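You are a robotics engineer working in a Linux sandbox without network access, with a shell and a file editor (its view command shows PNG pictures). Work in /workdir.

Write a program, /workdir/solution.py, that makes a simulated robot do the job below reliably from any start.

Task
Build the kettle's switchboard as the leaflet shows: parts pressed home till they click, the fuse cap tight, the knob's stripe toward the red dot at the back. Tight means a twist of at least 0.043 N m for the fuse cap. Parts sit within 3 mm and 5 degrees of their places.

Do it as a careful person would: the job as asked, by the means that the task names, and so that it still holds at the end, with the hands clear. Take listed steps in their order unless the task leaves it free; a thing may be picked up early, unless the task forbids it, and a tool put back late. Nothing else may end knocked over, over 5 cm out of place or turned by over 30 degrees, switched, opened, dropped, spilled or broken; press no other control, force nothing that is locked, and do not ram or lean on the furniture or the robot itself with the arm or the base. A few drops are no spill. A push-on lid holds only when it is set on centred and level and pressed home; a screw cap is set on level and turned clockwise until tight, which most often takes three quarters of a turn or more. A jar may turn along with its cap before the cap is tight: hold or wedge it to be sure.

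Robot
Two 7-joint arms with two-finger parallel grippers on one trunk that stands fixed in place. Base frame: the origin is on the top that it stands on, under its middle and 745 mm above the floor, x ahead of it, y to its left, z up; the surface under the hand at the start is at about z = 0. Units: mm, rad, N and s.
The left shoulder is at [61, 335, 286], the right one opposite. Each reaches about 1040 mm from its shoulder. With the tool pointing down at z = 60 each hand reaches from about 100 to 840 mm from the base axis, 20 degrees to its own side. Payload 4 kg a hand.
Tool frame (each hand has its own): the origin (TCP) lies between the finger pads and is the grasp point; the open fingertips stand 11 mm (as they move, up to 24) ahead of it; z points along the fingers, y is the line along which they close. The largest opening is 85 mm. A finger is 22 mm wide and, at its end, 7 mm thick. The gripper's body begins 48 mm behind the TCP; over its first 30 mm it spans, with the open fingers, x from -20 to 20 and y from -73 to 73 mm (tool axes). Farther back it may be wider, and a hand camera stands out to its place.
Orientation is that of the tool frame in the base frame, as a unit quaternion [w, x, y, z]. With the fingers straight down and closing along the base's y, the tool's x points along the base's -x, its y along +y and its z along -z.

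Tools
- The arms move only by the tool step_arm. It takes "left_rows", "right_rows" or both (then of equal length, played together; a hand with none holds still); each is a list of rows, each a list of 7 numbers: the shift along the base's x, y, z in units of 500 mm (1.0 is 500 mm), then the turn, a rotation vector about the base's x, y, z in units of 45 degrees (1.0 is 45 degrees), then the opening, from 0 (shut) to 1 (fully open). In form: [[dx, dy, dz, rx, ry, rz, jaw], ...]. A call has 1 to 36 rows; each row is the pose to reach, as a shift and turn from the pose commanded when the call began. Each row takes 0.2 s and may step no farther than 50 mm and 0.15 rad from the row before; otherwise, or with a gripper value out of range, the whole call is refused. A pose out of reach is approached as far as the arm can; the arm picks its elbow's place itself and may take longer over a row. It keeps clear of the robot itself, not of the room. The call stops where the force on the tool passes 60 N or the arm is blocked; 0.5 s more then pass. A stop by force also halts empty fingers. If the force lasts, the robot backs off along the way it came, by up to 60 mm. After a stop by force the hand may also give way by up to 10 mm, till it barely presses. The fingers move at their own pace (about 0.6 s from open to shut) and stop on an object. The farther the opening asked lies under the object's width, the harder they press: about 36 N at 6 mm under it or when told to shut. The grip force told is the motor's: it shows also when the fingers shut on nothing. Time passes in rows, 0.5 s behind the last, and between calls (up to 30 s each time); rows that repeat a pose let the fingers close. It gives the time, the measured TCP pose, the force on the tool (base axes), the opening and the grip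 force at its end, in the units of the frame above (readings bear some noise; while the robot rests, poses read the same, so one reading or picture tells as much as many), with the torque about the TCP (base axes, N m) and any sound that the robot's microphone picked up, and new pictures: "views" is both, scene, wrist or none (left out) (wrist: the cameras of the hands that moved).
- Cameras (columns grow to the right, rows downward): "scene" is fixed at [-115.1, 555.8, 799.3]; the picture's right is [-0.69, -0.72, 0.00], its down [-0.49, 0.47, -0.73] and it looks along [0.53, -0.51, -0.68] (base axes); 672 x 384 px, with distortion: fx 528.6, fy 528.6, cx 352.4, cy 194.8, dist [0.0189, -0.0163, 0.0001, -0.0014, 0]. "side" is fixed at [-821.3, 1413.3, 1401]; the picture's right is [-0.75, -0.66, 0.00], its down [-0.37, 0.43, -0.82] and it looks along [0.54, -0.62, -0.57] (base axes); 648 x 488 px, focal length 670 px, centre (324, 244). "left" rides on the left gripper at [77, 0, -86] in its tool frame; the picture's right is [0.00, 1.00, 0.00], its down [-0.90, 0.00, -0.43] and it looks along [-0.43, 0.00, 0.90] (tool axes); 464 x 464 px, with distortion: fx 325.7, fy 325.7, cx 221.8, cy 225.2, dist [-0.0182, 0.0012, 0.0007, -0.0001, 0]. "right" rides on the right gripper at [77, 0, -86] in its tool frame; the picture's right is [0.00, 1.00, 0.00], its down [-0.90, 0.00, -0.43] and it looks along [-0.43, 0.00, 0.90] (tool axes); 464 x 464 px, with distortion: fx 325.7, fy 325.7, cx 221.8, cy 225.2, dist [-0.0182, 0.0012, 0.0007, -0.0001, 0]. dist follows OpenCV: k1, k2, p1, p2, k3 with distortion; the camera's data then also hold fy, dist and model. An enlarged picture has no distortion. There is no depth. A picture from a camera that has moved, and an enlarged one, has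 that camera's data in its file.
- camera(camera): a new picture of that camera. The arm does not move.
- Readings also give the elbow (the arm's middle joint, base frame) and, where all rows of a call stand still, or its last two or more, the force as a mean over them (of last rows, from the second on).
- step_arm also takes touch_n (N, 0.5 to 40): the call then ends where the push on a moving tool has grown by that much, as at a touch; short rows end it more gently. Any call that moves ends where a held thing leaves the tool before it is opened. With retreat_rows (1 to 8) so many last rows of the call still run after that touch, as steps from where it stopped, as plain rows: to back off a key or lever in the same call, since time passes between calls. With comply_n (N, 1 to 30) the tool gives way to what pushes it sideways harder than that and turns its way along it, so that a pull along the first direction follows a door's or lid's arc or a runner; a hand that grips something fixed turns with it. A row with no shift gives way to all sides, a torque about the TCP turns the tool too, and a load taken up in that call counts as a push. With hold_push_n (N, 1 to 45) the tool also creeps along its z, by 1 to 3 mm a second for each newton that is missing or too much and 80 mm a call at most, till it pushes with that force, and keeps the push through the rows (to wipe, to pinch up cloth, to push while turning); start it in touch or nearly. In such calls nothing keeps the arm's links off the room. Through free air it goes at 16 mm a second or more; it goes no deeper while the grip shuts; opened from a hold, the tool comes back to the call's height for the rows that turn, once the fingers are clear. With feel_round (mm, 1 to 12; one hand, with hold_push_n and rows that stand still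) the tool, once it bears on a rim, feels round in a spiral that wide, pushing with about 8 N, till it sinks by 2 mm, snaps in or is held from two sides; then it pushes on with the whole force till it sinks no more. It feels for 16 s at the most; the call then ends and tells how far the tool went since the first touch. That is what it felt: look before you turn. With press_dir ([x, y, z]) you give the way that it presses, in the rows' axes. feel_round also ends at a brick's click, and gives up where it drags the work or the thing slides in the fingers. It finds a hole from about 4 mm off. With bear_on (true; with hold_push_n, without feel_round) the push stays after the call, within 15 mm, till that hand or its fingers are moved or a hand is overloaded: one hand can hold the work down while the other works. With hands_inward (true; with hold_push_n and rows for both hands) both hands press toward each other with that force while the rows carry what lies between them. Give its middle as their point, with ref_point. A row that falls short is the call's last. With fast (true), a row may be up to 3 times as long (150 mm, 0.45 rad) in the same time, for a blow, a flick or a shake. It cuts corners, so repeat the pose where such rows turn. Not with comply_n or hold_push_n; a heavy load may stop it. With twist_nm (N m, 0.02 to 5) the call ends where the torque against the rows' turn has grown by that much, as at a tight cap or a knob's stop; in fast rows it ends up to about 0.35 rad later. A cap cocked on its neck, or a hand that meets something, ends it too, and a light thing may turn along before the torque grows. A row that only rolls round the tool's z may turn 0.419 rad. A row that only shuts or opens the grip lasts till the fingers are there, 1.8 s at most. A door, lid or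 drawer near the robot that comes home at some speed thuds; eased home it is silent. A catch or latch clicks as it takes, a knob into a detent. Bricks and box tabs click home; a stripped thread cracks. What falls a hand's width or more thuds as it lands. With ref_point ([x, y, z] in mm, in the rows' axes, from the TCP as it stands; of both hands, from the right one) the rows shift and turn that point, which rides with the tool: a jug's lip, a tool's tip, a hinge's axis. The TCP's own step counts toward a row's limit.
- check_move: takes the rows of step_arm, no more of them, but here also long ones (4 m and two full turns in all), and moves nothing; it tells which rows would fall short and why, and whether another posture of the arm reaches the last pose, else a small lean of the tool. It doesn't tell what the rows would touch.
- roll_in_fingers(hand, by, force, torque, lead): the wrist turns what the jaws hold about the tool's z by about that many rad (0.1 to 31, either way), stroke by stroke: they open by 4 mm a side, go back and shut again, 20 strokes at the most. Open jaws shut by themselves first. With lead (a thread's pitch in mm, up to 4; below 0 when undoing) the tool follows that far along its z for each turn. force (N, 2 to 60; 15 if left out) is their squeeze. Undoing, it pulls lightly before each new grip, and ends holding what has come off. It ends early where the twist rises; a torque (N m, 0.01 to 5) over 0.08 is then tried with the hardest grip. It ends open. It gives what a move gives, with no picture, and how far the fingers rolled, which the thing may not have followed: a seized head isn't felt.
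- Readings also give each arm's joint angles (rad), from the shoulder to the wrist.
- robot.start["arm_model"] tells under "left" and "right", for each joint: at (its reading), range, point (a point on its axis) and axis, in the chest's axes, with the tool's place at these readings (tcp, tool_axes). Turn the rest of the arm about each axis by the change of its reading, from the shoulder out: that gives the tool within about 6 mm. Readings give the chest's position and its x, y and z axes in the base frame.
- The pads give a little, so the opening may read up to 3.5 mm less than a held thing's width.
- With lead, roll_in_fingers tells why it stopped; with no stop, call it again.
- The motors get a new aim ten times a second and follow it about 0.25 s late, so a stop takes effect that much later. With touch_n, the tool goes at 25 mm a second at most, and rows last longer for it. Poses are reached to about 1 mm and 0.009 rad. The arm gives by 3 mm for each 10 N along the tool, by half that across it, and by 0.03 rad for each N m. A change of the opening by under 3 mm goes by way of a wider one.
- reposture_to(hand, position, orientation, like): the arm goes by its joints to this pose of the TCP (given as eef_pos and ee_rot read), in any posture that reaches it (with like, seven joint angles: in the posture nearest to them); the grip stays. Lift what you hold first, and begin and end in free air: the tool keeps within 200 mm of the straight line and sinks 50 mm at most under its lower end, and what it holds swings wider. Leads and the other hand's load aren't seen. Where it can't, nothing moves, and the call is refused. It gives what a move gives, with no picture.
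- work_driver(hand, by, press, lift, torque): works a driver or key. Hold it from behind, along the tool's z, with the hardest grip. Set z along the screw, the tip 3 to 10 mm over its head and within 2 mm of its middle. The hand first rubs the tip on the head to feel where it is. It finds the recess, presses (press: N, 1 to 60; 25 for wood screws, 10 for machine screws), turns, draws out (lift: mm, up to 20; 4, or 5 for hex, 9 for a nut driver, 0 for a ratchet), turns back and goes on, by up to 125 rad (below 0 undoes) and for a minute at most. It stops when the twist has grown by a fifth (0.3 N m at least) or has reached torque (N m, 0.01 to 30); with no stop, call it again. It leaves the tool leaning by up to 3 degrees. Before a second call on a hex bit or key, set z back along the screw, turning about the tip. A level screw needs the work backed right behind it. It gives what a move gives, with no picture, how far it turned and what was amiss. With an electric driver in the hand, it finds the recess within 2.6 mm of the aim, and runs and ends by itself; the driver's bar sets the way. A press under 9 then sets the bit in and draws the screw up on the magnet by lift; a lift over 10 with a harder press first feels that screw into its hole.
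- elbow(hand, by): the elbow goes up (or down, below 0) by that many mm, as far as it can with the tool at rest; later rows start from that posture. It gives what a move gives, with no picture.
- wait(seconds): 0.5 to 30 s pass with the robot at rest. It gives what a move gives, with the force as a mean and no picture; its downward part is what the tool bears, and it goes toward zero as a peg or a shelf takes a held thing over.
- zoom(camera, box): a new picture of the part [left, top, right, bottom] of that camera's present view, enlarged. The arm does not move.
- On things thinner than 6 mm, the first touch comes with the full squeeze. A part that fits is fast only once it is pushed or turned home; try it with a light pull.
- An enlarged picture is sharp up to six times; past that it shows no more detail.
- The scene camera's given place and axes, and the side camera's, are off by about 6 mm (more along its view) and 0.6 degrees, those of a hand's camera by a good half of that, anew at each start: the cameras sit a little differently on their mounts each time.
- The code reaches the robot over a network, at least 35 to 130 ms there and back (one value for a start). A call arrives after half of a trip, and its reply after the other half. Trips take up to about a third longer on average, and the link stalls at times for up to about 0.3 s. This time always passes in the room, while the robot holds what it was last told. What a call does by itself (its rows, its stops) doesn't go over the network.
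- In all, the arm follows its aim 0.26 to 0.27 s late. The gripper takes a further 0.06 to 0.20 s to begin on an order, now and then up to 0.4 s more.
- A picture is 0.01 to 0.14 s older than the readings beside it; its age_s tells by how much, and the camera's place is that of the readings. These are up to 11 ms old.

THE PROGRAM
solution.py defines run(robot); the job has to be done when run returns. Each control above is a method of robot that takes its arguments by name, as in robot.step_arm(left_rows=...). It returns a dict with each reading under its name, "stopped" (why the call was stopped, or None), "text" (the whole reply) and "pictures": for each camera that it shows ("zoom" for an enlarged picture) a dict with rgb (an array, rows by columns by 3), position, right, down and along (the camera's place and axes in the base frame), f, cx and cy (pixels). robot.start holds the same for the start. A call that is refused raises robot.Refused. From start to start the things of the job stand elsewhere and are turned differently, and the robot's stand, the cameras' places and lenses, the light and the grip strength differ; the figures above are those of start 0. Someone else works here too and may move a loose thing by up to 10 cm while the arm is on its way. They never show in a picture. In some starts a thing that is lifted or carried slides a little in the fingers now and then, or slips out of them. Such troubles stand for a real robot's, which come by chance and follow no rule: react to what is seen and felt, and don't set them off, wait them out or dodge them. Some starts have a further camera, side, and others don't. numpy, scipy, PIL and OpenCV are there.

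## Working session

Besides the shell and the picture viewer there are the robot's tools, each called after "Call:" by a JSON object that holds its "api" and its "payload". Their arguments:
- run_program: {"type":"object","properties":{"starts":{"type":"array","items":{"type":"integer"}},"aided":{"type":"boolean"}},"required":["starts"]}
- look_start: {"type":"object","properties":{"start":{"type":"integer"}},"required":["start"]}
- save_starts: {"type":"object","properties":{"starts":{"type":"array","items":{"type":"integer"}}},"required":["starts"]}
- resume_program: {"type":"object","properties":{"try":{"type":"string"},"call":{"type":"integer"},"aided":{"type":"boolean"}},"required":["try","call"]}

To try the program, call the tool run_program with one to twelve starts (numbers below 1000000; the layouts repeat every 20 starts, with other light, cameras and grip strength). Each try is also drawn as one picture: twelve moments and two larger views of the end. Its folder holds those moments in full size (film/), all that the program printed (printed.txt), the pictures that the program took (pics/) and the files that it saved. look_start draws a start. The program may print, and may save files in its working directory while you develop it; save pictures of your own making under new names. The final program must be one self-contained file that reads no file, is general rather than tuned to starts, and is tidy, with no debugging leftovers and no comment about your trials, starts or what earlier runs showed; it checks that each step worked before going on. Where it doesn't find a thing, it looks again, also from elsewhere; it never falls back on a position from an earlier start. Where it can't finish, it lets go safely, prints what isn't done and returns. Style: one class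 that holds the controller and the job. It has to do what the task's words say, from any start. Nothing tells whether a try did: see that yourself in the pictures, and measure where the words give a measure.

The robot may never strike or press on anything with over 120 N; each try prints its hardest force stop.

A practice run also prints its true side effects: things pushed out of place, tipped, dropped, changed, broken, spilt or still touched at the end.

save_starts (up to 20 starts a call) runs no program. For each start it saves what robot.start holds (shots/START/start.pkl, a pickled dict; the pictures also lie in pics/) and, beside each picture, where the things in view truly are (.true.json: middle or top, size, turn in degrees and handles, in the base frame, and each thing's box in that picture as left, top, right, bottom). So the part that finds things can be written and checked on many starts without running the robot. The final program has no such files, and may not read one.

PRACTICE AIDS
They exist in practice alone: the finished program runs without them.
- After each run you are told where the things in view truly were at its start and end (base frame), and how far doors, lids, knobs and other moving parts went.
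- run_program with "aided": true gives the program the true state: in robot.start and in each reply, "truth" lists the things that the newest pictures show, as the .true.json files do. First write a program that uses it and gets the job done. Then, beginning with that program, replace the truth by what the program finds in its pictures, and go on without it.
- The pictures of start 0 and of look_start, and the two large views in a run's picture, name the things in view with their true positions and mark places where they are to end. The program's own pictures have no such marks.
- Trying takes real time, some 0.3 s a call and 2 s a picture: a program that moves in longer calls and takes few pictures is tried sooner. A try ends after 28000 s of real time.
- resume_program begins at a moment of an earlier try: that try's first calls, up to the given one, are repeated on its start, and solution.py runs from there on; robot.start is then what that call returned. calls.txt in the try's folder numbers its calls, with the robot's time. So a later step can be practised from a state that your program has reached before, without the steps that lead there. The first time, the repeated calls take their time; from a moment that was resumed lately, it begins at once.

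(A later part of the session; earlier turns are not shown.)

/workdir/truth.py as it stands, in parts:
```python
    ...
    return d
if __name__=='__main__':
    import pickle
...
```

View /tmp/m0.png

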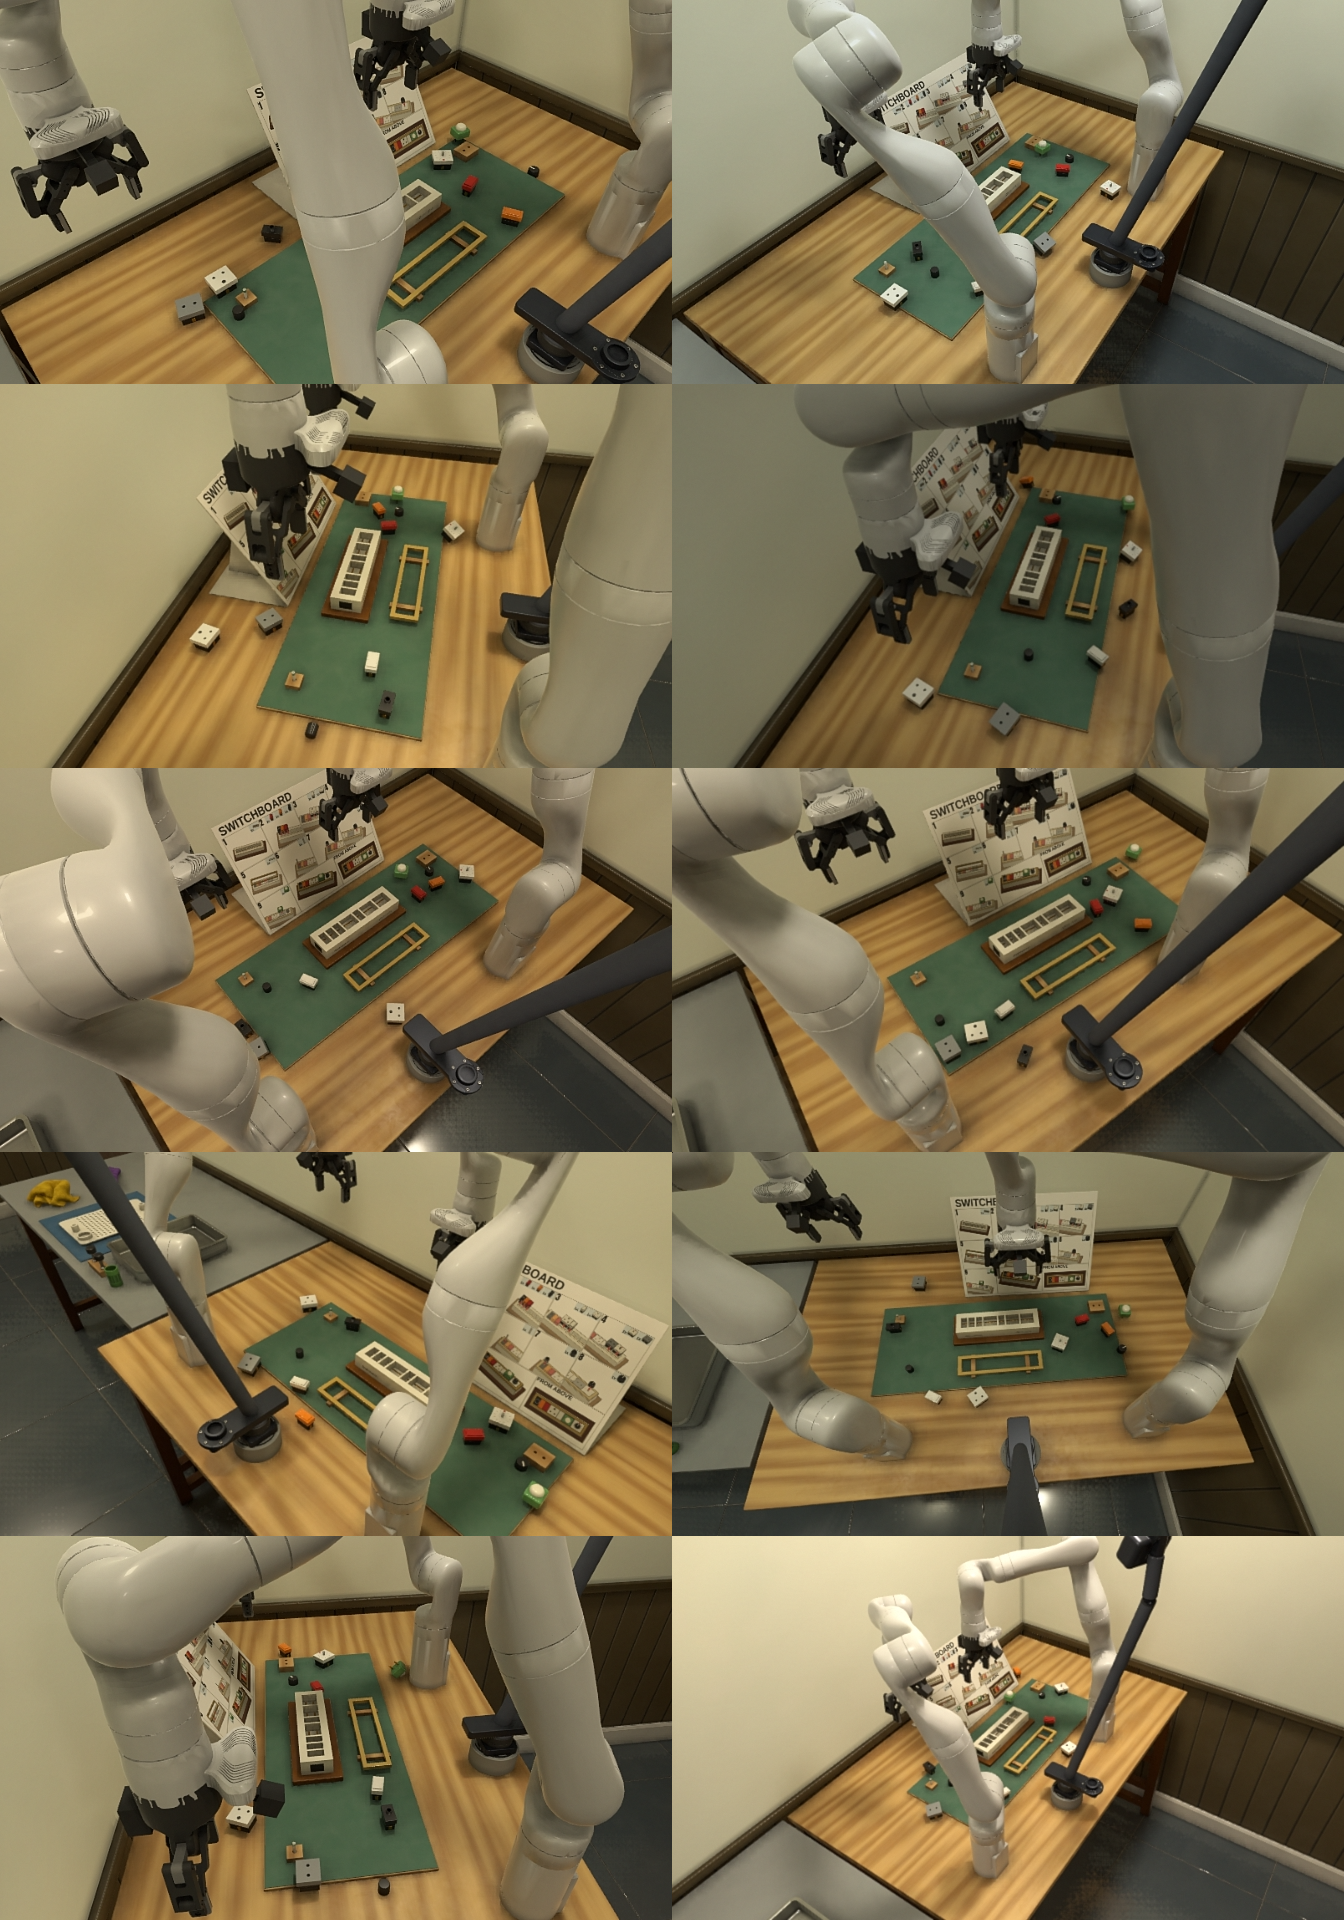

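```bash
cd /workdir; mkdir -p dev; cat > dev/base.py <<'E'
import numpy as np, cv2, pickle, json
from scipy.spatial.transform import Rotation as Rot
def R_of(q): return Rot.from_quat([q[1],q[2],q[3],q[0]]).as_matrix()
DOWN=np.diag([-1.,1,-1])
def Rz(d): return Rot.from_euler('z',d,degrees=True).as_matrix()
def Ry(d): return Rot.from_euler('y',d,degrees=True).as_matrix()
def Rx(d): return Rot.from_euler('x',d,degrees=True).as_matrix()
class B:
    def __init__(s,robot):
        s.r=robot; s.last=robot.start
        s.p={h:np.array(robot.start[h+'_eef_pos'],float) for h in('left','right')}
        s.R={h:R_of(robot.start[h+'_ee_rot']) for h in('left','right')}
        s.j={h:min(1,robot.start[h+'_width']/85) for h in('left','right')}
        s.n=0
    def move(s,h,p=None,R=None,j=None,step=45,hold=0,**kw):
        p=s.p[h] if p is None else np.array(p,float); R=s.R[h] if R is None else R
        j=s.j[h] if j is None else j
        d=p-s.p[h]; rv=Rot.from_matrix(R@s.R[h].T).as_rotvec()
        n=max(1,int(np.ceil(max(np.linalg.norm(d)/step,np.linalg.norm(rv)/0.14))))
        rows=[[*(d*i/n/500),*(rv*i/n/(np.pi/4)),j] for i in range(1,n+1)]
        rows+=[rows[-1]]*hold
        r=s.r.step_arm(**{h+'_rows':[[float(x) for x in q] for q in rows]},**kw)
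        s.last=r; s.j[h]=j
        if r['stopped']:
            s.p[h]=np.array(r[h+'_eef_pos']); s.R[h]=R_of(r[h+'_ee_rot'])
        else: s.p[h]=p; s.R[h]=R
        print(h,np.round(p,1),'->',r[h+'_eef_pos'],r[h+'_force'],r[h+'_width'],r['stopped'])
        return r
    def save(s,name,pic):
        cv2.imwrite(name+'.png',pic['rgb'][:,:,::-1])
        pickle.dump(pic,open(name+'.pkl','wb'))
    def cam(s,h,name):
        r=s.r.camera(camera=h); s.save(name,r['pictures'][h]); return r
    def zoom(s,h,box,name):
        r=s.r.zoom(camera=h,box=box); s.save(name,r['pictures']['zoom']); return r
    def look(s,h,target,dist,R):
        along=R@np.array([-.4303,0,.9027])
        c=np.array(target)-along*dist
        return s.move(h,c-R@np.array([77,0,-86]),R)
E
cat > dev/e1.py <<'E'
def run(robot):
    b=B(robot)
    R=Ry(-20)@DOWN
    b.move('right',[400,-110,330],R)
    b.move('right',[380,-110,280],R)
    r=b.cam('right','leaf'); print(r['text'])
    r=b.zoom('right',[0,0,464,464],'leaf_full'); print(r['text'], {k:(v if k!='rgb' else v.shape) for k,v in r['pictures']['zoom'].items()})
    for i in range(3):
        for k in range(3):
            b.zoom('right',[30+i*130,60+k*100,30+i*130+150,60+k*100+120],f'leaf_{i}{k}')
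E
cat dev/base.py dev/e1.py > solution.py
```

```text
(no output)
```

Call:
{"api": "run_program", "payload": {"starts": [0], "aided": true}}

```text
start 0: the program ran to its end; ended at 4 s after 13 calls; force stops 0; side effects: none; picture: runs/002_start0/film.png
truly, at the start (base frame, mm): fuse middle [435.0, 300.0, 27.0], turned -90.0 degrees; fuse holder middle [531.0, 170.0, 19.0], turned -51.0 degrees; pilot lamp middle [224.0, -214.0, 26.0], turned -64.0 degrees; red switch middle [342.0, -228.0, 26.0], turned 14.0 degrees; three-pin socket middle [489.0, 315.0, 25.0], turned 88.0 degrees; white switch middle [198.0, 206.0, 26.0], turned -34.0 degrees; two-pin socket middle [483.0, 385.0, 16.0], turned 70.0 degrees; timer unit middle [443.0, -255.0, 30.0], turned 48.0 degrees; cover frame middle [255.0, -10.0, 24.0], turned -90.0 degrees; fuse cap middle [418.0, 328.0, 20.0], turned -97.0 degrees; timer knob middle [283.0, -394.0, 9.0], turned -89.0 degrees; night light middle [476.0, -362.0, 34.0], turned -108.0 degrees; switchboard case middle [380.0, -10.0, 34.0], turned -90.0 degrees; green work board middle [340.0, -10.0, 14.0], turned -90.0 degrees; leaflet middle [610.0, -110.0, 133.0], turned -90.0 degrees
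truly, at the end (base frame, mm): fuse middle [435.0, 300.0, 27.0], turned -90.0 degrees; fuse holder middle [531.0, 170.0, 19.0], turned -51.0 degrees; pilot lamp middle [224.0, -214.0, 26.0], turned -64.0 degrees; red switch middle [342.0, -228.0, 26.0], turned 14.0 degrees; three-pin socket middle [489.0, 315.0, 25.0], turned 88.0 degrees; two-pin socket middle [483.0, 385.0, 16.0], turned 70.0 degrees; timer unit middle [443.0, -255.0, 30.0], turned 48.0 degrees; cover frame middle [255.0, -10.0, 24.0], turned -90.0 degrees; fuse cap middle [418.0, 328.0, 20.0], turned -97.0 degrees; timer knob middle [283.0, -394.0, 9.0], turned -89.0 degrees; night light middle [476.0, -362.0, 34.0], turned -108.0 degrees; switchboard case middle [380.0, -10.0, 34.0], turned -90.0 degrees; green work board middle [340.0, -10.0, 14.0], turned -90.0 degrees; leaflet middle [610.0, -110.0, 133.0], turned -90.0 degrees
right [ 400. -110.  330.] -> [399.3, -110.3, 328.5] [1.2, -0.2, 0.1] 85.1 None
right [ 380. -110.  280.] -> [380.2, -110.4, 278.4] [0.0, 0.6, -0.2] 85.1 None
taken
0.98 times; it has an f, cx and cy of its own {'position': array([ 279.1, -111. ,  335. ]), 'right': array([-0.0013,  1.    ,  0.001 ]), 'down': array([7.003e-01, 2.000e-04, 7.139e-01]), 'along': array([ 0.7139,  0.0016, -0.7003]), 'f': 319.6, 'cx': 221.4, 'cy': 225.5, 'age_s': 0.097, 'rgb': (464, 464, 3)}
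```

```bash
cd /workdir; ls -R runs/002_start0; cat runs/002_start0/calls.txt
```

```text
runs/002_start0:
calls.txt
film
film.png
leaf.pkl
leaf.png
leaf_00.pkl
leaf_00.png
leaf_01.pkl
leaf_01.png
leaf_02.pkl
leaf_02.png
leaf_10.pkl
leaf_10.png
leaf_11.pkl
leaf_11.png
leaf_12.pkl
leaf_12.png
leaf_20.pkl
leaf_20.png
leaf_21.pkl
leaf_21.png
leaf_22.pkl
leaf_22.png
leaf_full.pkl
leaf_full.png
pics
printed.txt
solution.py

runs/002_start0/film:
00_0s.png
01_0s.png
02_0s.png
03_0s.png
04_0s.png
05_0s.png
06_4s.png
07_4s.png
08_4s.png
09_4s.png
10_4s.png
11_4s.png

runs/002_start0/pics:
000_left.json
000_left.png
000_right.json
000_right.png
000_scene.json
000_scene.png
000_side.json
000_side.png
003_right.json
003_right.png
004_zoom.json
004_zoom.png
005_zoom.json
005_zoom.png
006_zoom.json
006_zoom.png
007_zoom.json
007_zoom.png
008_zoom.json
008_zoom.png
009_zoom.json
009_zoom.png
010_zoom.json
010_zoom.png
011_zoom.json
011_zoom.png
012_zoom.json
012_zoom.png
013_zoom.json
013_zoom.png
1 1.4 s step_arm
2 2.4 s step_arm
3 2.5 s camera
4 2.7 s zoom
5 2.9 s zoom
6 3.0 s zoom
7 3.2 s zoom
8 3.4 s zoom
9 3.5 s zoom
10 3.7 s zoom
11 3.9 s zoom
12 4.0 s zoom
13 4.2 s zoom
```

View /workdir/runs/002_start0/film.png

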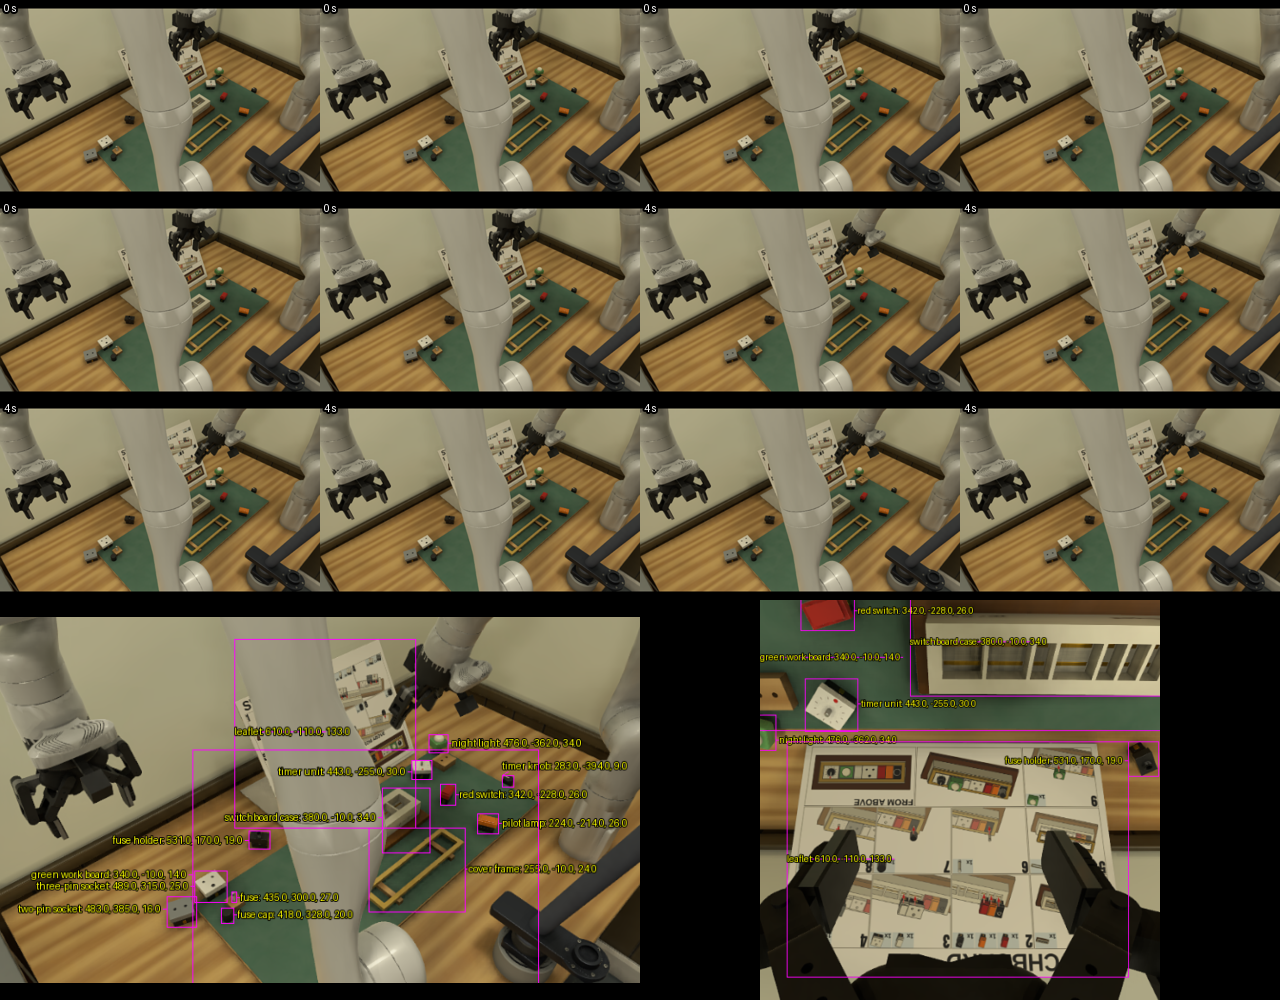

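```bash
cd /workdir; cat > dev/e1.py <<'E'
def proj(pic,P):
    d=np.array(P)-pic['position']
    return np.array([pic['cx']+pic['f']*(d@pic['right'])/(d@pic['along']),pic['cy']+pic['f']*(d@pic['down'])/(d@pic['along'])])
def run(robot):
    b=B(robot)
    R=Ry(-55)@DOWN
    b.move('right',[400,-110,330],R)
    r=b.move('right',[400,-110,300],R)
    r=b.cam('right','leaf'); pic=r['pictures']['right']
    for i in range(4):
        for k in range(3):
            t=(2-k+.5)/3*0.88
            c=proj(pic,[520+t*170,-110+210-105*(i+.5),t*265])
            w=55
            b.zoom('right',[int(c[0]-w),int(c[1]-w*.8),int(c[0]+w),int(c[1]+w*.8)],f'leaf_{k}{i}')
E
cat dev/base.py dev/e1.py > solution.py
```

```text
(no output)
```

Call:
{"api": "run_program", "payload": {"starts": [0]}}

```text
start 0: the program crashed; ended at 4 s after 6 calls; force stops 0; side effects: none; picture: runs/003_start0/film.png
truly, at the start (base frame, mm): fuse middle [435.0, 300.0, 27.0], turned -90.0 degrees; fuse holder middle [531.0, 170.0, 19.0], turned -51.0 degrees; pilot lamp middle [224.0, -214.0, 26.0], turned -64.0 degrees; red switch middle [342.0, -228.0, 26.0], turned 14.0 degrees; three-pin socket middle [489.0, 315.0, 25.0], turned 88.0 degrees; white switch middle [198.0, 206.0, 26.0], turned -34.0 degrees; two-pin socket middle [483.0, 385.0, 16.0], turned 70.0 degrees; timer unit middle [443.0, -255.0, 30.0], turned 48.0 degrees; cover frame middle [255.0, -10.0, 24.0], turned -90.0 degrees; fuse cap middle [418.0, 328.0, 20.0], turned -97.0 degrees; timer knob middle [283.0, -394.0, 9.0], turned -89.0 degrees; night light middle [476.0, -362.0, 34.0], turned -108.0 degrees; switchboard case middle [380.0, -10.0, 34.0], turned -90.0 degrees; green work board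 middle [340.0, -10.0, 14.0], turned -90.0 degrees; leaflet middle [610.0, -110.0, 133.0], turned -90.0 degrees
truly, at the end (base frame, mm): fuse middle [435.0, 300.0, 27.0], turned -90.0 degrees; fuse holder middle [531.0, 170.0, 19.0], turned -51.0 degrees; pilot lamp middle [224.0, -214.0, 26.0], turned -64.0 degrees; red switch middle [342.0, -228.0, 26.0], turned 14.0 degrees; three-pin socket middle [489.0, 315.0, 25.0], turned 88.0 degrees; two-pin socket middle [483.0, 385.0, 16.0], turned 70.0 degrees; timer unit middle [443.0, -255.0, 30.0], turned 48.0 degrees; cover frame middle [255.0, -10.0, 24.0], turned -90.0 degrees; fuse cap middle [418.0, 328.0, 20.0], turned -97.0 degrees; timer knob middle [283.0, -394.0, 9.0], turned -89.0 degrees; night light middle [476.0, -362.0, 34.0], turned -108.0 degrees; switchboard case middle [380.0, -10.0, 34.0], turned -90.0 degrees; leaflet middle [610.0, -110.0, 133.0], turned -90.0 degrees; green work board middle [340.0, -10.0, 14.0], turned -90.0 degrees
right [ 400. -110.  330.] -> [399.9, -110.1, 330.5] [1.2, -0.1, 0.1] 85.1 None
right [ 400. -110.  300.] -> [399.9, -111.1, 300.0] [-0.4, 0.1, 0.0] 85.1 None
Traceback (most recent call last):
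  File "solution.py", line 54, in run
    b.zoom('right',[int(c[0]-w),int(c[1]-w*.8),int(c[0]+w),int(c[1]+w*.8)],f'leaf_{k}{i}')
    ~~~~~~^^^^^^^^^^^^^^^^^^^^^^^^^^^^^^^^^^^^^^^^^^^^^^^^^^^^^^^^^^^^^^^^^^^^^^^^^^^^^^^^
  File "solution.py", line 35, in zoom
    r=s.r.zoom(camera=h,box=box); s.save(name,r['pictures']['zoom']); return r
Refused: -39 is not a number from 0 to 464
```

View /workdir/runs/003_start0/leaf.png

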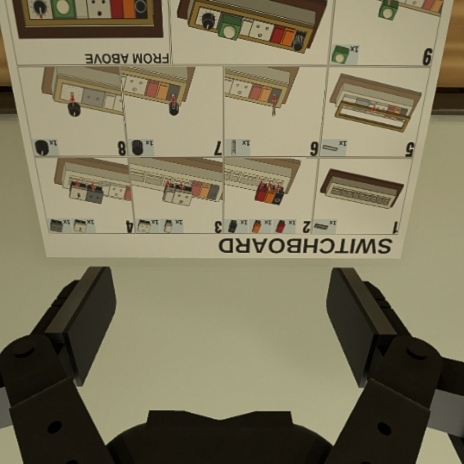

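```bash
cd /workdir; cat > dev/e1.py <<'E'
def run(robot):
    b=B(robot)
    R=Ry(-55)@DOWN
    b.move('right',[400,-110,330],R)
    r=b.move('right',[400,-110,300],R)
    for k,(y0,y1) in enumerate([(150,240),(62,160)]):
        for i in range(4):
            x0=18+i*102
            b.zoom('right',[x0,y0-5,x0+112,y1+5],f'leaf_{k}{i}')
    r=b.move('right',[400,-110,270],Ry(-42)@DOWN)
    r=b.cam('right','leaf')
    for i in range(3):
        b.zoom('right',[10+i*140,30,10+i*140+160,190],f'leaf_2{i}')
E
cat dev/base.py dev/e1.py > solution.py
```

```text
(no output)
```

Call:
{"api": "run_program", "payload": {"starts": [0], "aided": true}}

```text
start 0: the program ran to its end; ended at 6 s after 15 calls; force stops 0; side effects: none; picture: runs/004_start0/film.png
truly, at the start (base frame, mm): fuse middle [435.0, 300.0, 27.0], turned -90.0 degrees; fuse holder middle [531.0, 170.0, 19.0], turned -51.0 degrees; pilot lamp middle [224.0, -214.0, 26.0], turned -64.0 degrees; red switch middle [342.0, -228.0, 26.0], turned 14.0 degrees; three-pin socket middle [489.0, 315.0, 25.0], turned 88.0 degrees; white switch middle [198.0, 206.0, 26.0], turned -34.0 degrees; two-pin socket middle [483.0, 385.0, 16.0], turned 70.0 degrees; timer unit middle [443.0, -255.0, 30.0], turned 48.0 degrees; cover frame middle [255.0, -10.0, 24.0], turned -90.0 degrees; fuse cap middle [418.0, 328.0, 20.0], turned -97.0 degrees; timer knob middle [283.0, -394.0, 9.0], turned -89.0 degrees; night light middle [476.0, -362.0, 34.0], turned -108.0 degrees; switchboard case middle [380.0, -10.0, 34.0], turned -90.0 degrees; green work board middle [340.0, -10.0, 14.0], turned -90.0 degrees; leaflet middle [610.0, -110.0, 133.0], turned -90.0 degrees
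truly, at the end (base frame, mm): fuse middle [435.0, 300.0, 27.0], turned -90.0 degrees; fuse holder middle [531.0, 170.0, 19.0], turned -51.0 degrees; pilot lamp middle [224.0, -214.0, 26.0], turned -64.0 degrees; red switch middle [342.0, -228.0, 26.0], turned 14.0 degrees; three-pin socket middle [489.0, 315.0, 25.0], turned 88.0 degrees; two-pin socket middle [483.0, 385.0, 16.0], turned 70.0 degrees; timer unit middle [443.0, -255.0, 30.0], turned 48.0 degrees; cover frame middle [255.0, -10.0, 24.0], turned -90.0 degrees; fuse cap middle [418.0, 328.0, 20.0], turned -97.0 degrees; timer knob middle [283.0, -394.0, 9.0], turned -89.0 degrees; night light middle [476.0, -362.0, 34.0], turned -108.0 degrees; switchboard case middle [380.0, -10.0, 34.0], turned -90.0 degrees; leaflet middle [610.0, -110.0, 133.0], turned -90.0 degrees; green work board middle [340.0, -10.0, 14.0], turned -90.0 degrees
right [ 400. -110.  330.] -> [399.6, -111.3, 330.5] [0.9, -0.4, -0.1] 85.1 None
right [ 400. -110.  300.] -> [400.7, -111.0, 299.5] [-0.2, 0.4, 0.1] 85.1 None
right [ 400. -110.  270.] -> [400.7, -111.3, 268.5] [0.6, 0.0, -0.2] 85.1 None
```

```bash
cd /workdir/runs/004_start0; python3 -c "
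import cv2,numpy as np
def L(n): return cv2.resize(cv2.imread(n+'.png')[::-1,::-1],(600,560),interpolation=cv2.INTER_CUBIC)
cv2.imwrite('/tmp/a.png',np.vstack([np.hstack([L('leaf_03'),L('leaf_02')]),np.hstack([L('leaf_01'),L('leaf_00')])]))
cv2.imwrite('/tmp/b.png',np.vstack([np.hstack([L('leaf_13'),L('leaf_12')]),np.hstack([L('leaf_11'),L('leaf_10')])]))
cv2.imwrite('/tmp/c.png',np.vstack([np.hstack([L('leaf_22'),L('leaf_21')]),np.hstack([L('leaf_20'),L('leaf')])]))
"
```

```text
(no output)
```

View /tmp/a.png

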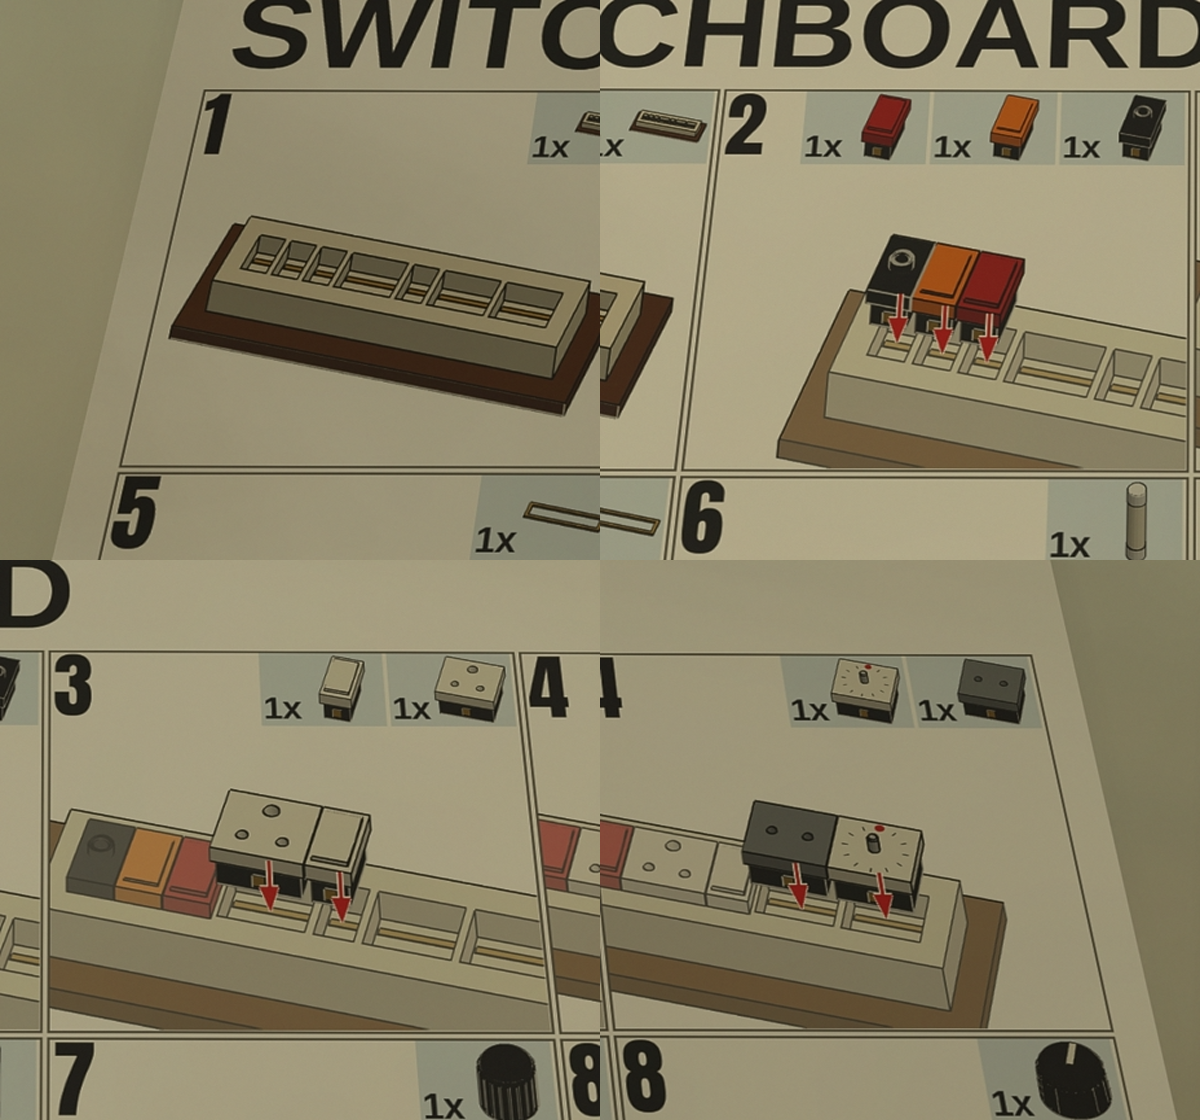

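View /tmp/b.png

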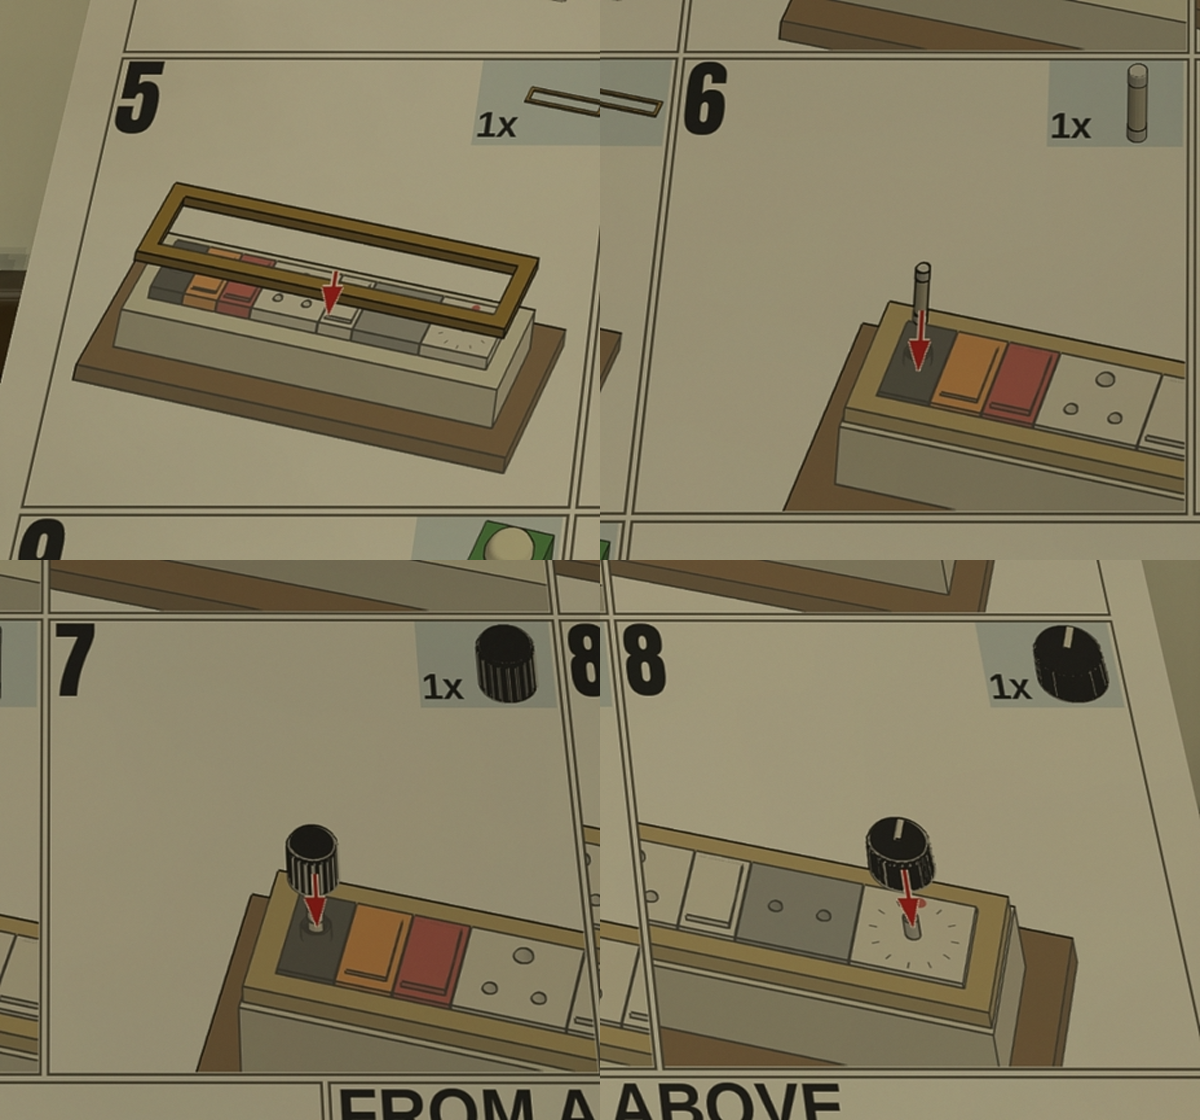

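View /tmp/c.png

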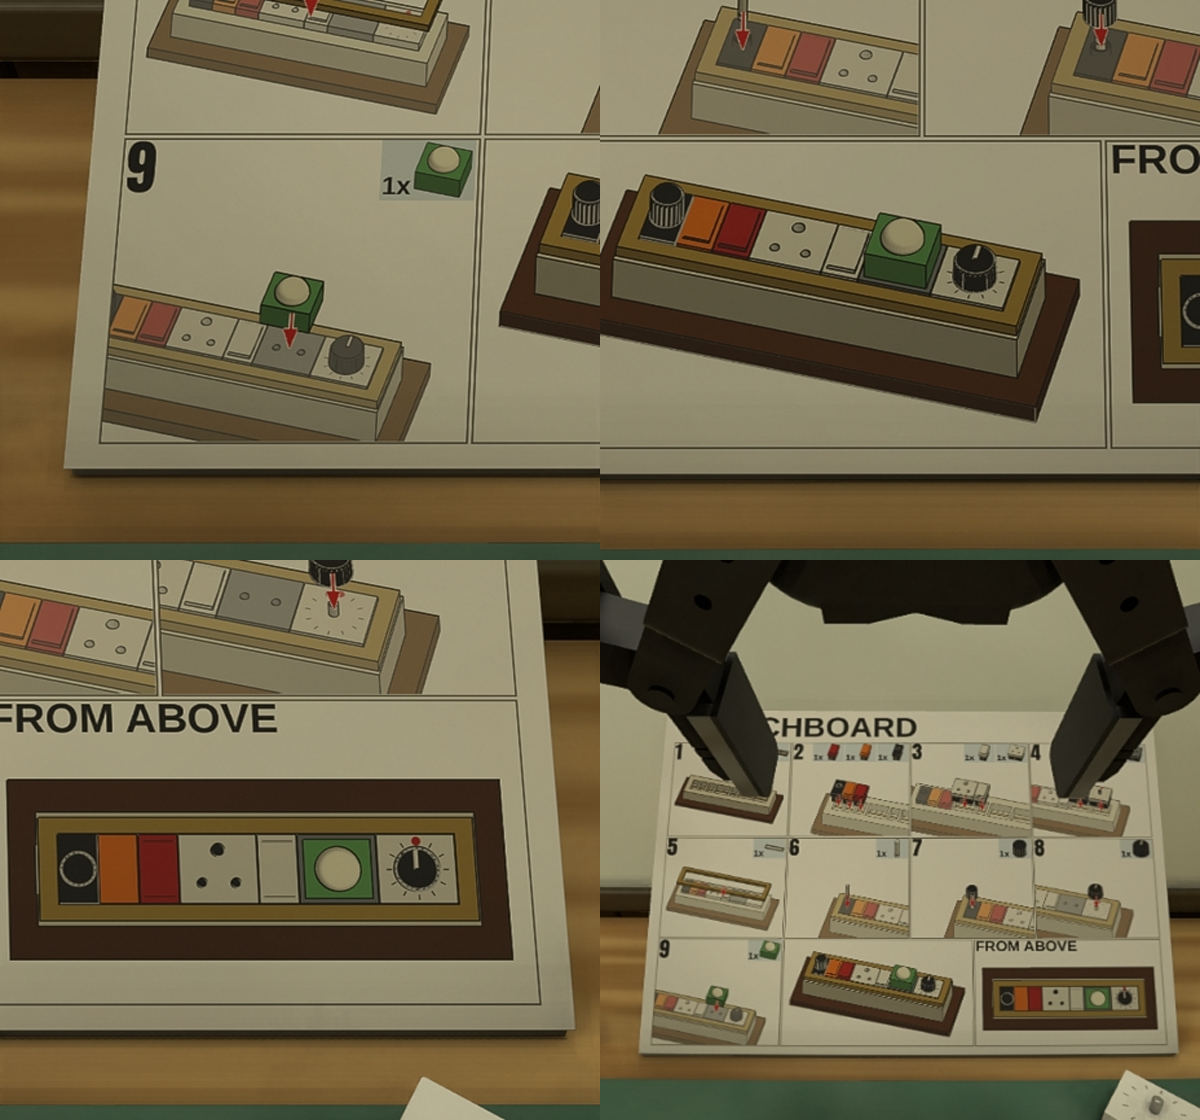

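```bash
cd /workdir; cat >> dev/base.py <<'E'
def proj(pic,P):
    d=np.array(P)-pic['position']
    return np.array([pic['cx']+pic['f']*(d@pic['right'])/(d@pic['along']),pic['cy']+pic['f']*(d@pic['down'])/(d@pic['along'])])
def campose(r,h):
    R=R_of(r[h+'_ee_rot']); p=np.array(r[h+'_eef_pos'])
    return dict(position=p+R@[77,0,-86],right=R@[0,1,0],down=R@[-.9027,0,-.4303],along=R@[-.4303,0,.9027],f=325.7,cx=221.8,cy=225.2)
def shot(b,h,P,size,name):
    c=campose(b.last,h); u=proj(c,P); w=max(39,size/2*c['f']/((np.array(P)-c['position'])@c['along']))
    w=min(w,231); u=np.clip(u,w,464-w)
    return b.zoom(h,[int(u[0]-w),int(u[1]-w),int(u[0]+w),int(u[1]+w)],name)
E
cat > dev/e1.py <<'E'
def run(robot):
    b=B(robot)
    print(robot.start['truth'])
    T={t['name']:t for t in robot.start['truth']}
    T['white switch']=dict(centre=[198,206,26])
    T['stand']=dict(centre=[435,-320,20])
    for h,names in (('right',['pilot lamp','red switch','timer unit','stand','night light','timer knob']),('left',['three-pin socket','two-pin socket','fuse','fuse cap','white switch'])):
        for n in names:
            P=np.array(T[n]['centre'])
            b.move(h,[P[0]+20,P[1],250],DOWN)
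            b.move(h,[P[0]+20,P[1],120],DOWN,hold=1)
            shot(b,h,P,80,n.replace(' ','_')+'_a')
            if P[0]>400:
                b.move(h,[P[0]-60,P[1],85],Ry(-45)@DOWN,hold=1)
                shot(b,h,P,80,n.replace(' ','_')+'_b')
            else:
                b.move(h,[P[0]-35,P[1],85],Ry(-25)@DOWN,hold=1)
                shot(b,h,P,80,n.replace(' ','_')+'_b')
            b.move(h,[P[0]-20,P[1],250],DOWN)
    h='right'
    b.move(h,[400,-10,250],DOWN)
    for y in (-100,-10,80):
        b.move(h,[410,y,150],DOWN,hold=1)
        shot(b,h,[380,y,59],130,f'case_{y}')
    for y in (-100,80):
        b.move(h,[285,y,130],DOWN,hold=1)
        shot(b,h,[255,y,25],130,f'frame_{y}')
E
cat dev/base.py dev/e1.py > solution.py
```

```text
(no output)
```

Call:
{"api": "run_program", "payload": {"starts": [0], "aided": true}}

```text
start 0: the program ran to its end; ended at 107 s after 77 calls; force stops 0; side effects: none; picture: runs/005_start0/film.png
truly, at the start (base frame, mm): fuse middle [435.0, 300.0, 27.0], turned -90.0 degrees; fuse holder middle [531.0, 170.0, 19.0], turned -51.0 degrees; pilot lamp middle [224.0, -214.0, 26.0], turned -64.0 degrees; red switch middle [342.0, -228.0, 26.0], turned 14.0 degrees; three-pin socket middle [489.0, 315.0, 25.0], turned 88.0 degrees; white switch middle [198.0, 206.0, 26.0], turned -34.0 degrees; two-pin socket middle [483.0, 385.0, 16.0], turned 70.0 degrees; timer unit middle [443.0, -255.0, 30.0], turned 48.0 degrees; cover frame middle [255.0, -10.0, 24.0], turned -90.0 degrees; fuse cap middle [418.0, 328.0, 20.0], turned -97.0 degrees; timer knob middle [283.0, -394.0, 9.0], turned -89.0 degrees; night light middle [476.0, -362.0, 34.0], turned -108.0 degrees; switchboard case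 middle [380.0, -10.0, 34.0], turned -90.0 degrees; green work board middle [340.0, -10.0, 14.0], turned -90.0 degrees; leaflet middle [610.0, -110.0, 133.0], turned -90.0 degrees
truly, at the end (base frame, mm): fuse middle [435.0, 300.0, 27.0], turned -90.0 degrees; fuse holder middle [531.0, 170.0, 19.0], turned -51.0 degrees; pilot lamp middle [224.0, -214.0, 26.0], turned -64.0 degrees; red switch middle [342.0, -228.0, 26.0], turned 14.0 degrees; three-pin socket middle [489.0, 315.0, 25.0], turned 88.0 degrees; white switch middle [198.0, 206.0, 26.0], turned -34.0 degrees; two-pin socket middle [483.0, 385.0, 16.0], turned 70.0 degrees; timer unit middle [443.0, -255.0, 30.0], turned 48.0 degrees; cover frame middle [255.0, -10.0, 24.0], turned -90.0 degrees; fuse cap middle [418.0, 328.0, 20.0], turned -97.0 degrees; timer knob middle [283.0, -394.0, 9.0], turned -89.0 degrees; night light middle [476.0, -362.0, 34.0], turned -108.0 degrees; switchboard case middle [380.0, -10.0, 34.0], turned -90.0 degrees; green work board middle [340.0, -10.0, 14.0], turned -90.0 degrees; leaflet middle [610.0, -110.0, 133.0], turned -90.0 degrees
None
right [ 496. -362.  120.] -> [542.0, -360.3, 152.9] [-0.3, -0.5, 0.4] 85.1 None
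right [ 416. -362.   85.] -> [463.2, -361.3, 115.5] [0.1, 0.4, 0.4] 85.1 None
right [ 456. -362.  250.] -> [502.4, -363.7, 280.4] [-0.5, -0.1, -0.1] 85.1 None
right [ 303. -394.  250.] -> [349.5, -394.4, 279.1] [-0.3, -1.1, 0.3] 85.1 None
right [ 303. -394.  120.] -> [350.7, -394.2, 150.8] [-0.7, 0.0, -0.5] 85.1 None
right [ 248. -394.   85.] -> [296.2, -394.4, 115.1] [0.1, 0.1, -0.5] 85.1 None
right [ 263. -394.  250.] -> [310.1, -393.7, 279.9] [0.4, -0.8, -1.0] 85.1 None
left [509. 315. 250.] -> [509.1, 314.0, 249.7] [-0.6, 0.1, -0.9] 85.5 None
left [509. 315. 120.] -> [508.2, 315.4, 118.3] [-0.4, -0.9, 0.6] 85.5 None
left [429. 315.  85.] -> [452.1, 315.4, 95.3] [0.0, -0.2, 0.2] 85.5 None
left [469. 315. 250.] -> [492.2, 314.9, 260.2] [0.3, 0.4, 0.1] 85.5 None
left [503. 385. 250.] -> [527.6, 383.4, 260.7] [0.3, -0.3, 0.0] 85.5 None
left [503. 385. 120.] -> [525.3, 384.1, 131.2] [0.8, -0.1, 0.2] 85.5 None
left [423. 385.  85.] -> [446.4, 382.9, 95.6] [-0.3, 1.2, 0.0] 85.5 None
left [463. 385. 250.] -> [487.5, 383.3, 258.0] [-0.8, 1.1, 0.6] 85.5 None
left [455. 300. 250.] -> [478.3, 298.5, 260.4] [0.4, -0.3, -0.5] 85.5 None
left [455. 300. 120.] -> [476.7, 298.6, 131.5] [-0.4, -0.2, -0.7] 85.5 None
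left [375. 300.  85.] -> [409.5, 300.7, 100.8] [-0.3, 0.0, 0.1] 85.5 None
left [415. 300. 250.] -> [448.6, 300.7, 266.4] [0.0, -1.0, 1.1] 85.5 None
left [438. 328. 250.] -> [472.9, 328.3, 265.7] [0.0, 0.2, 0.4] 85.5 None
left [438. 328. 120.] -> [472.8, 329.2, 136.5] [-0.1, 1.8, 0.4] 85.5 None
left [358. 328.  85.] -> [396.1, 327.4, 102.4] [-1.0, -0.6, -0.8] 85.5 None
left [398. 328. 250.] -> [435.1, 327.2, 268.8] [0.3, 0.8, 0.2] 85.5 None
left [218. 206. 250.] -> [255.9, 206.0, 266.8] [0.0, -0.1, 0.5] 85.5 None
left [218. 206. 120.] -> [256.1, 208.0, 137.9] [0.0, -0.4, 1.0] 85.5 None
left [163. 206.  85.] -> [209.1, 205.0, 108.3] [0.9, -0.6, -0.2] 85.5 None
left [178. 206. 250.] -> [224.8, 204.5, 269.9] [-0.3, -0.3, 0.1] 85.5 None
right [400. -10. 250.] -> [448.0, -8.6, 280.0] [0.2, 0.2, 0.5] 85.1 None
right [ 410. -100.  150.] -> [460.1, -101.0, 178.4] [-0.3, 0.4, 0.0] 85.1 None
right [410. -10. 150.] -> [458.7, -7.9, 177.0] [0.1, 0.2, -0.2] 85.1 None
right [410.  80. 150.] -> [458.7, 81.5, 178.3] [-0.1, 0.4, -0.9] 85.1 None
right [ 285. -100.  130.] -> [331.7, -99.0, 162.7] [0.2, -0.2, 1.0] 85.1 None
right [285.  80. 130.] -> [335.1, 79.5, 161.5] [-0.5, 0.2, 0.3] 85.1 None
```

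```bash
cd /workdir; cat > mont.py <<'E'
import cv2,numpy as np,sys,os
def mont(out,files,cols=3,size=464,gain=1.0,label=True):
    ims=[]
    for f in files:
        im=cv2.imread(f) if isinstance(f,str) else f
        k=size/max(im.shape[:2]); im=cv2.resize(im,None,fx=k,fy=k,interpolation=cv2.INTER_CUBIC if k>1 else cv2.INTER_AREA)
        if gain!=1: im=(255*(im/255.)**(1/gain)).astype(np.uint8)
        c=np.zeros((size,size,3),np.uint8); c[:im.shape[0],:im.shape[1]]=im[:size,:size]
        if label and isinstance(f,str): cv2.putText(c,os.path.basename(f)[:-4],(3,14),0,.45,(0,255,255),1)
        ims.append(c)
    while len(ims)%cols: ims.append(np.zeros((size,size,3),np.uint8))
    cv2.imwrite(out,np.vstack([np.hstack(ims[i:i+cols]) for i in range(0,len(ims),cols)]))
if __name__=='__main__':
    mont(sys.argv[1],sys.argv[5:],int(sys.argv[2]),int(sys.argv[3]),float(sys.argv[4]))
E
cd runs/005_start0; python3 ../../mont.py /tmp/a.png 4 400 1.3 pilot*.png red*.png timer*.png stand*.png night*.png;  python3 ../../mont.py /tmp/b.png 4 400 1.3 three*.png two*.png fuse*.png white*.png; python3 ../../mont.py /tmp/c.png 3 464 1.3 case*.png frame*.png
```

```text
(no output)
```

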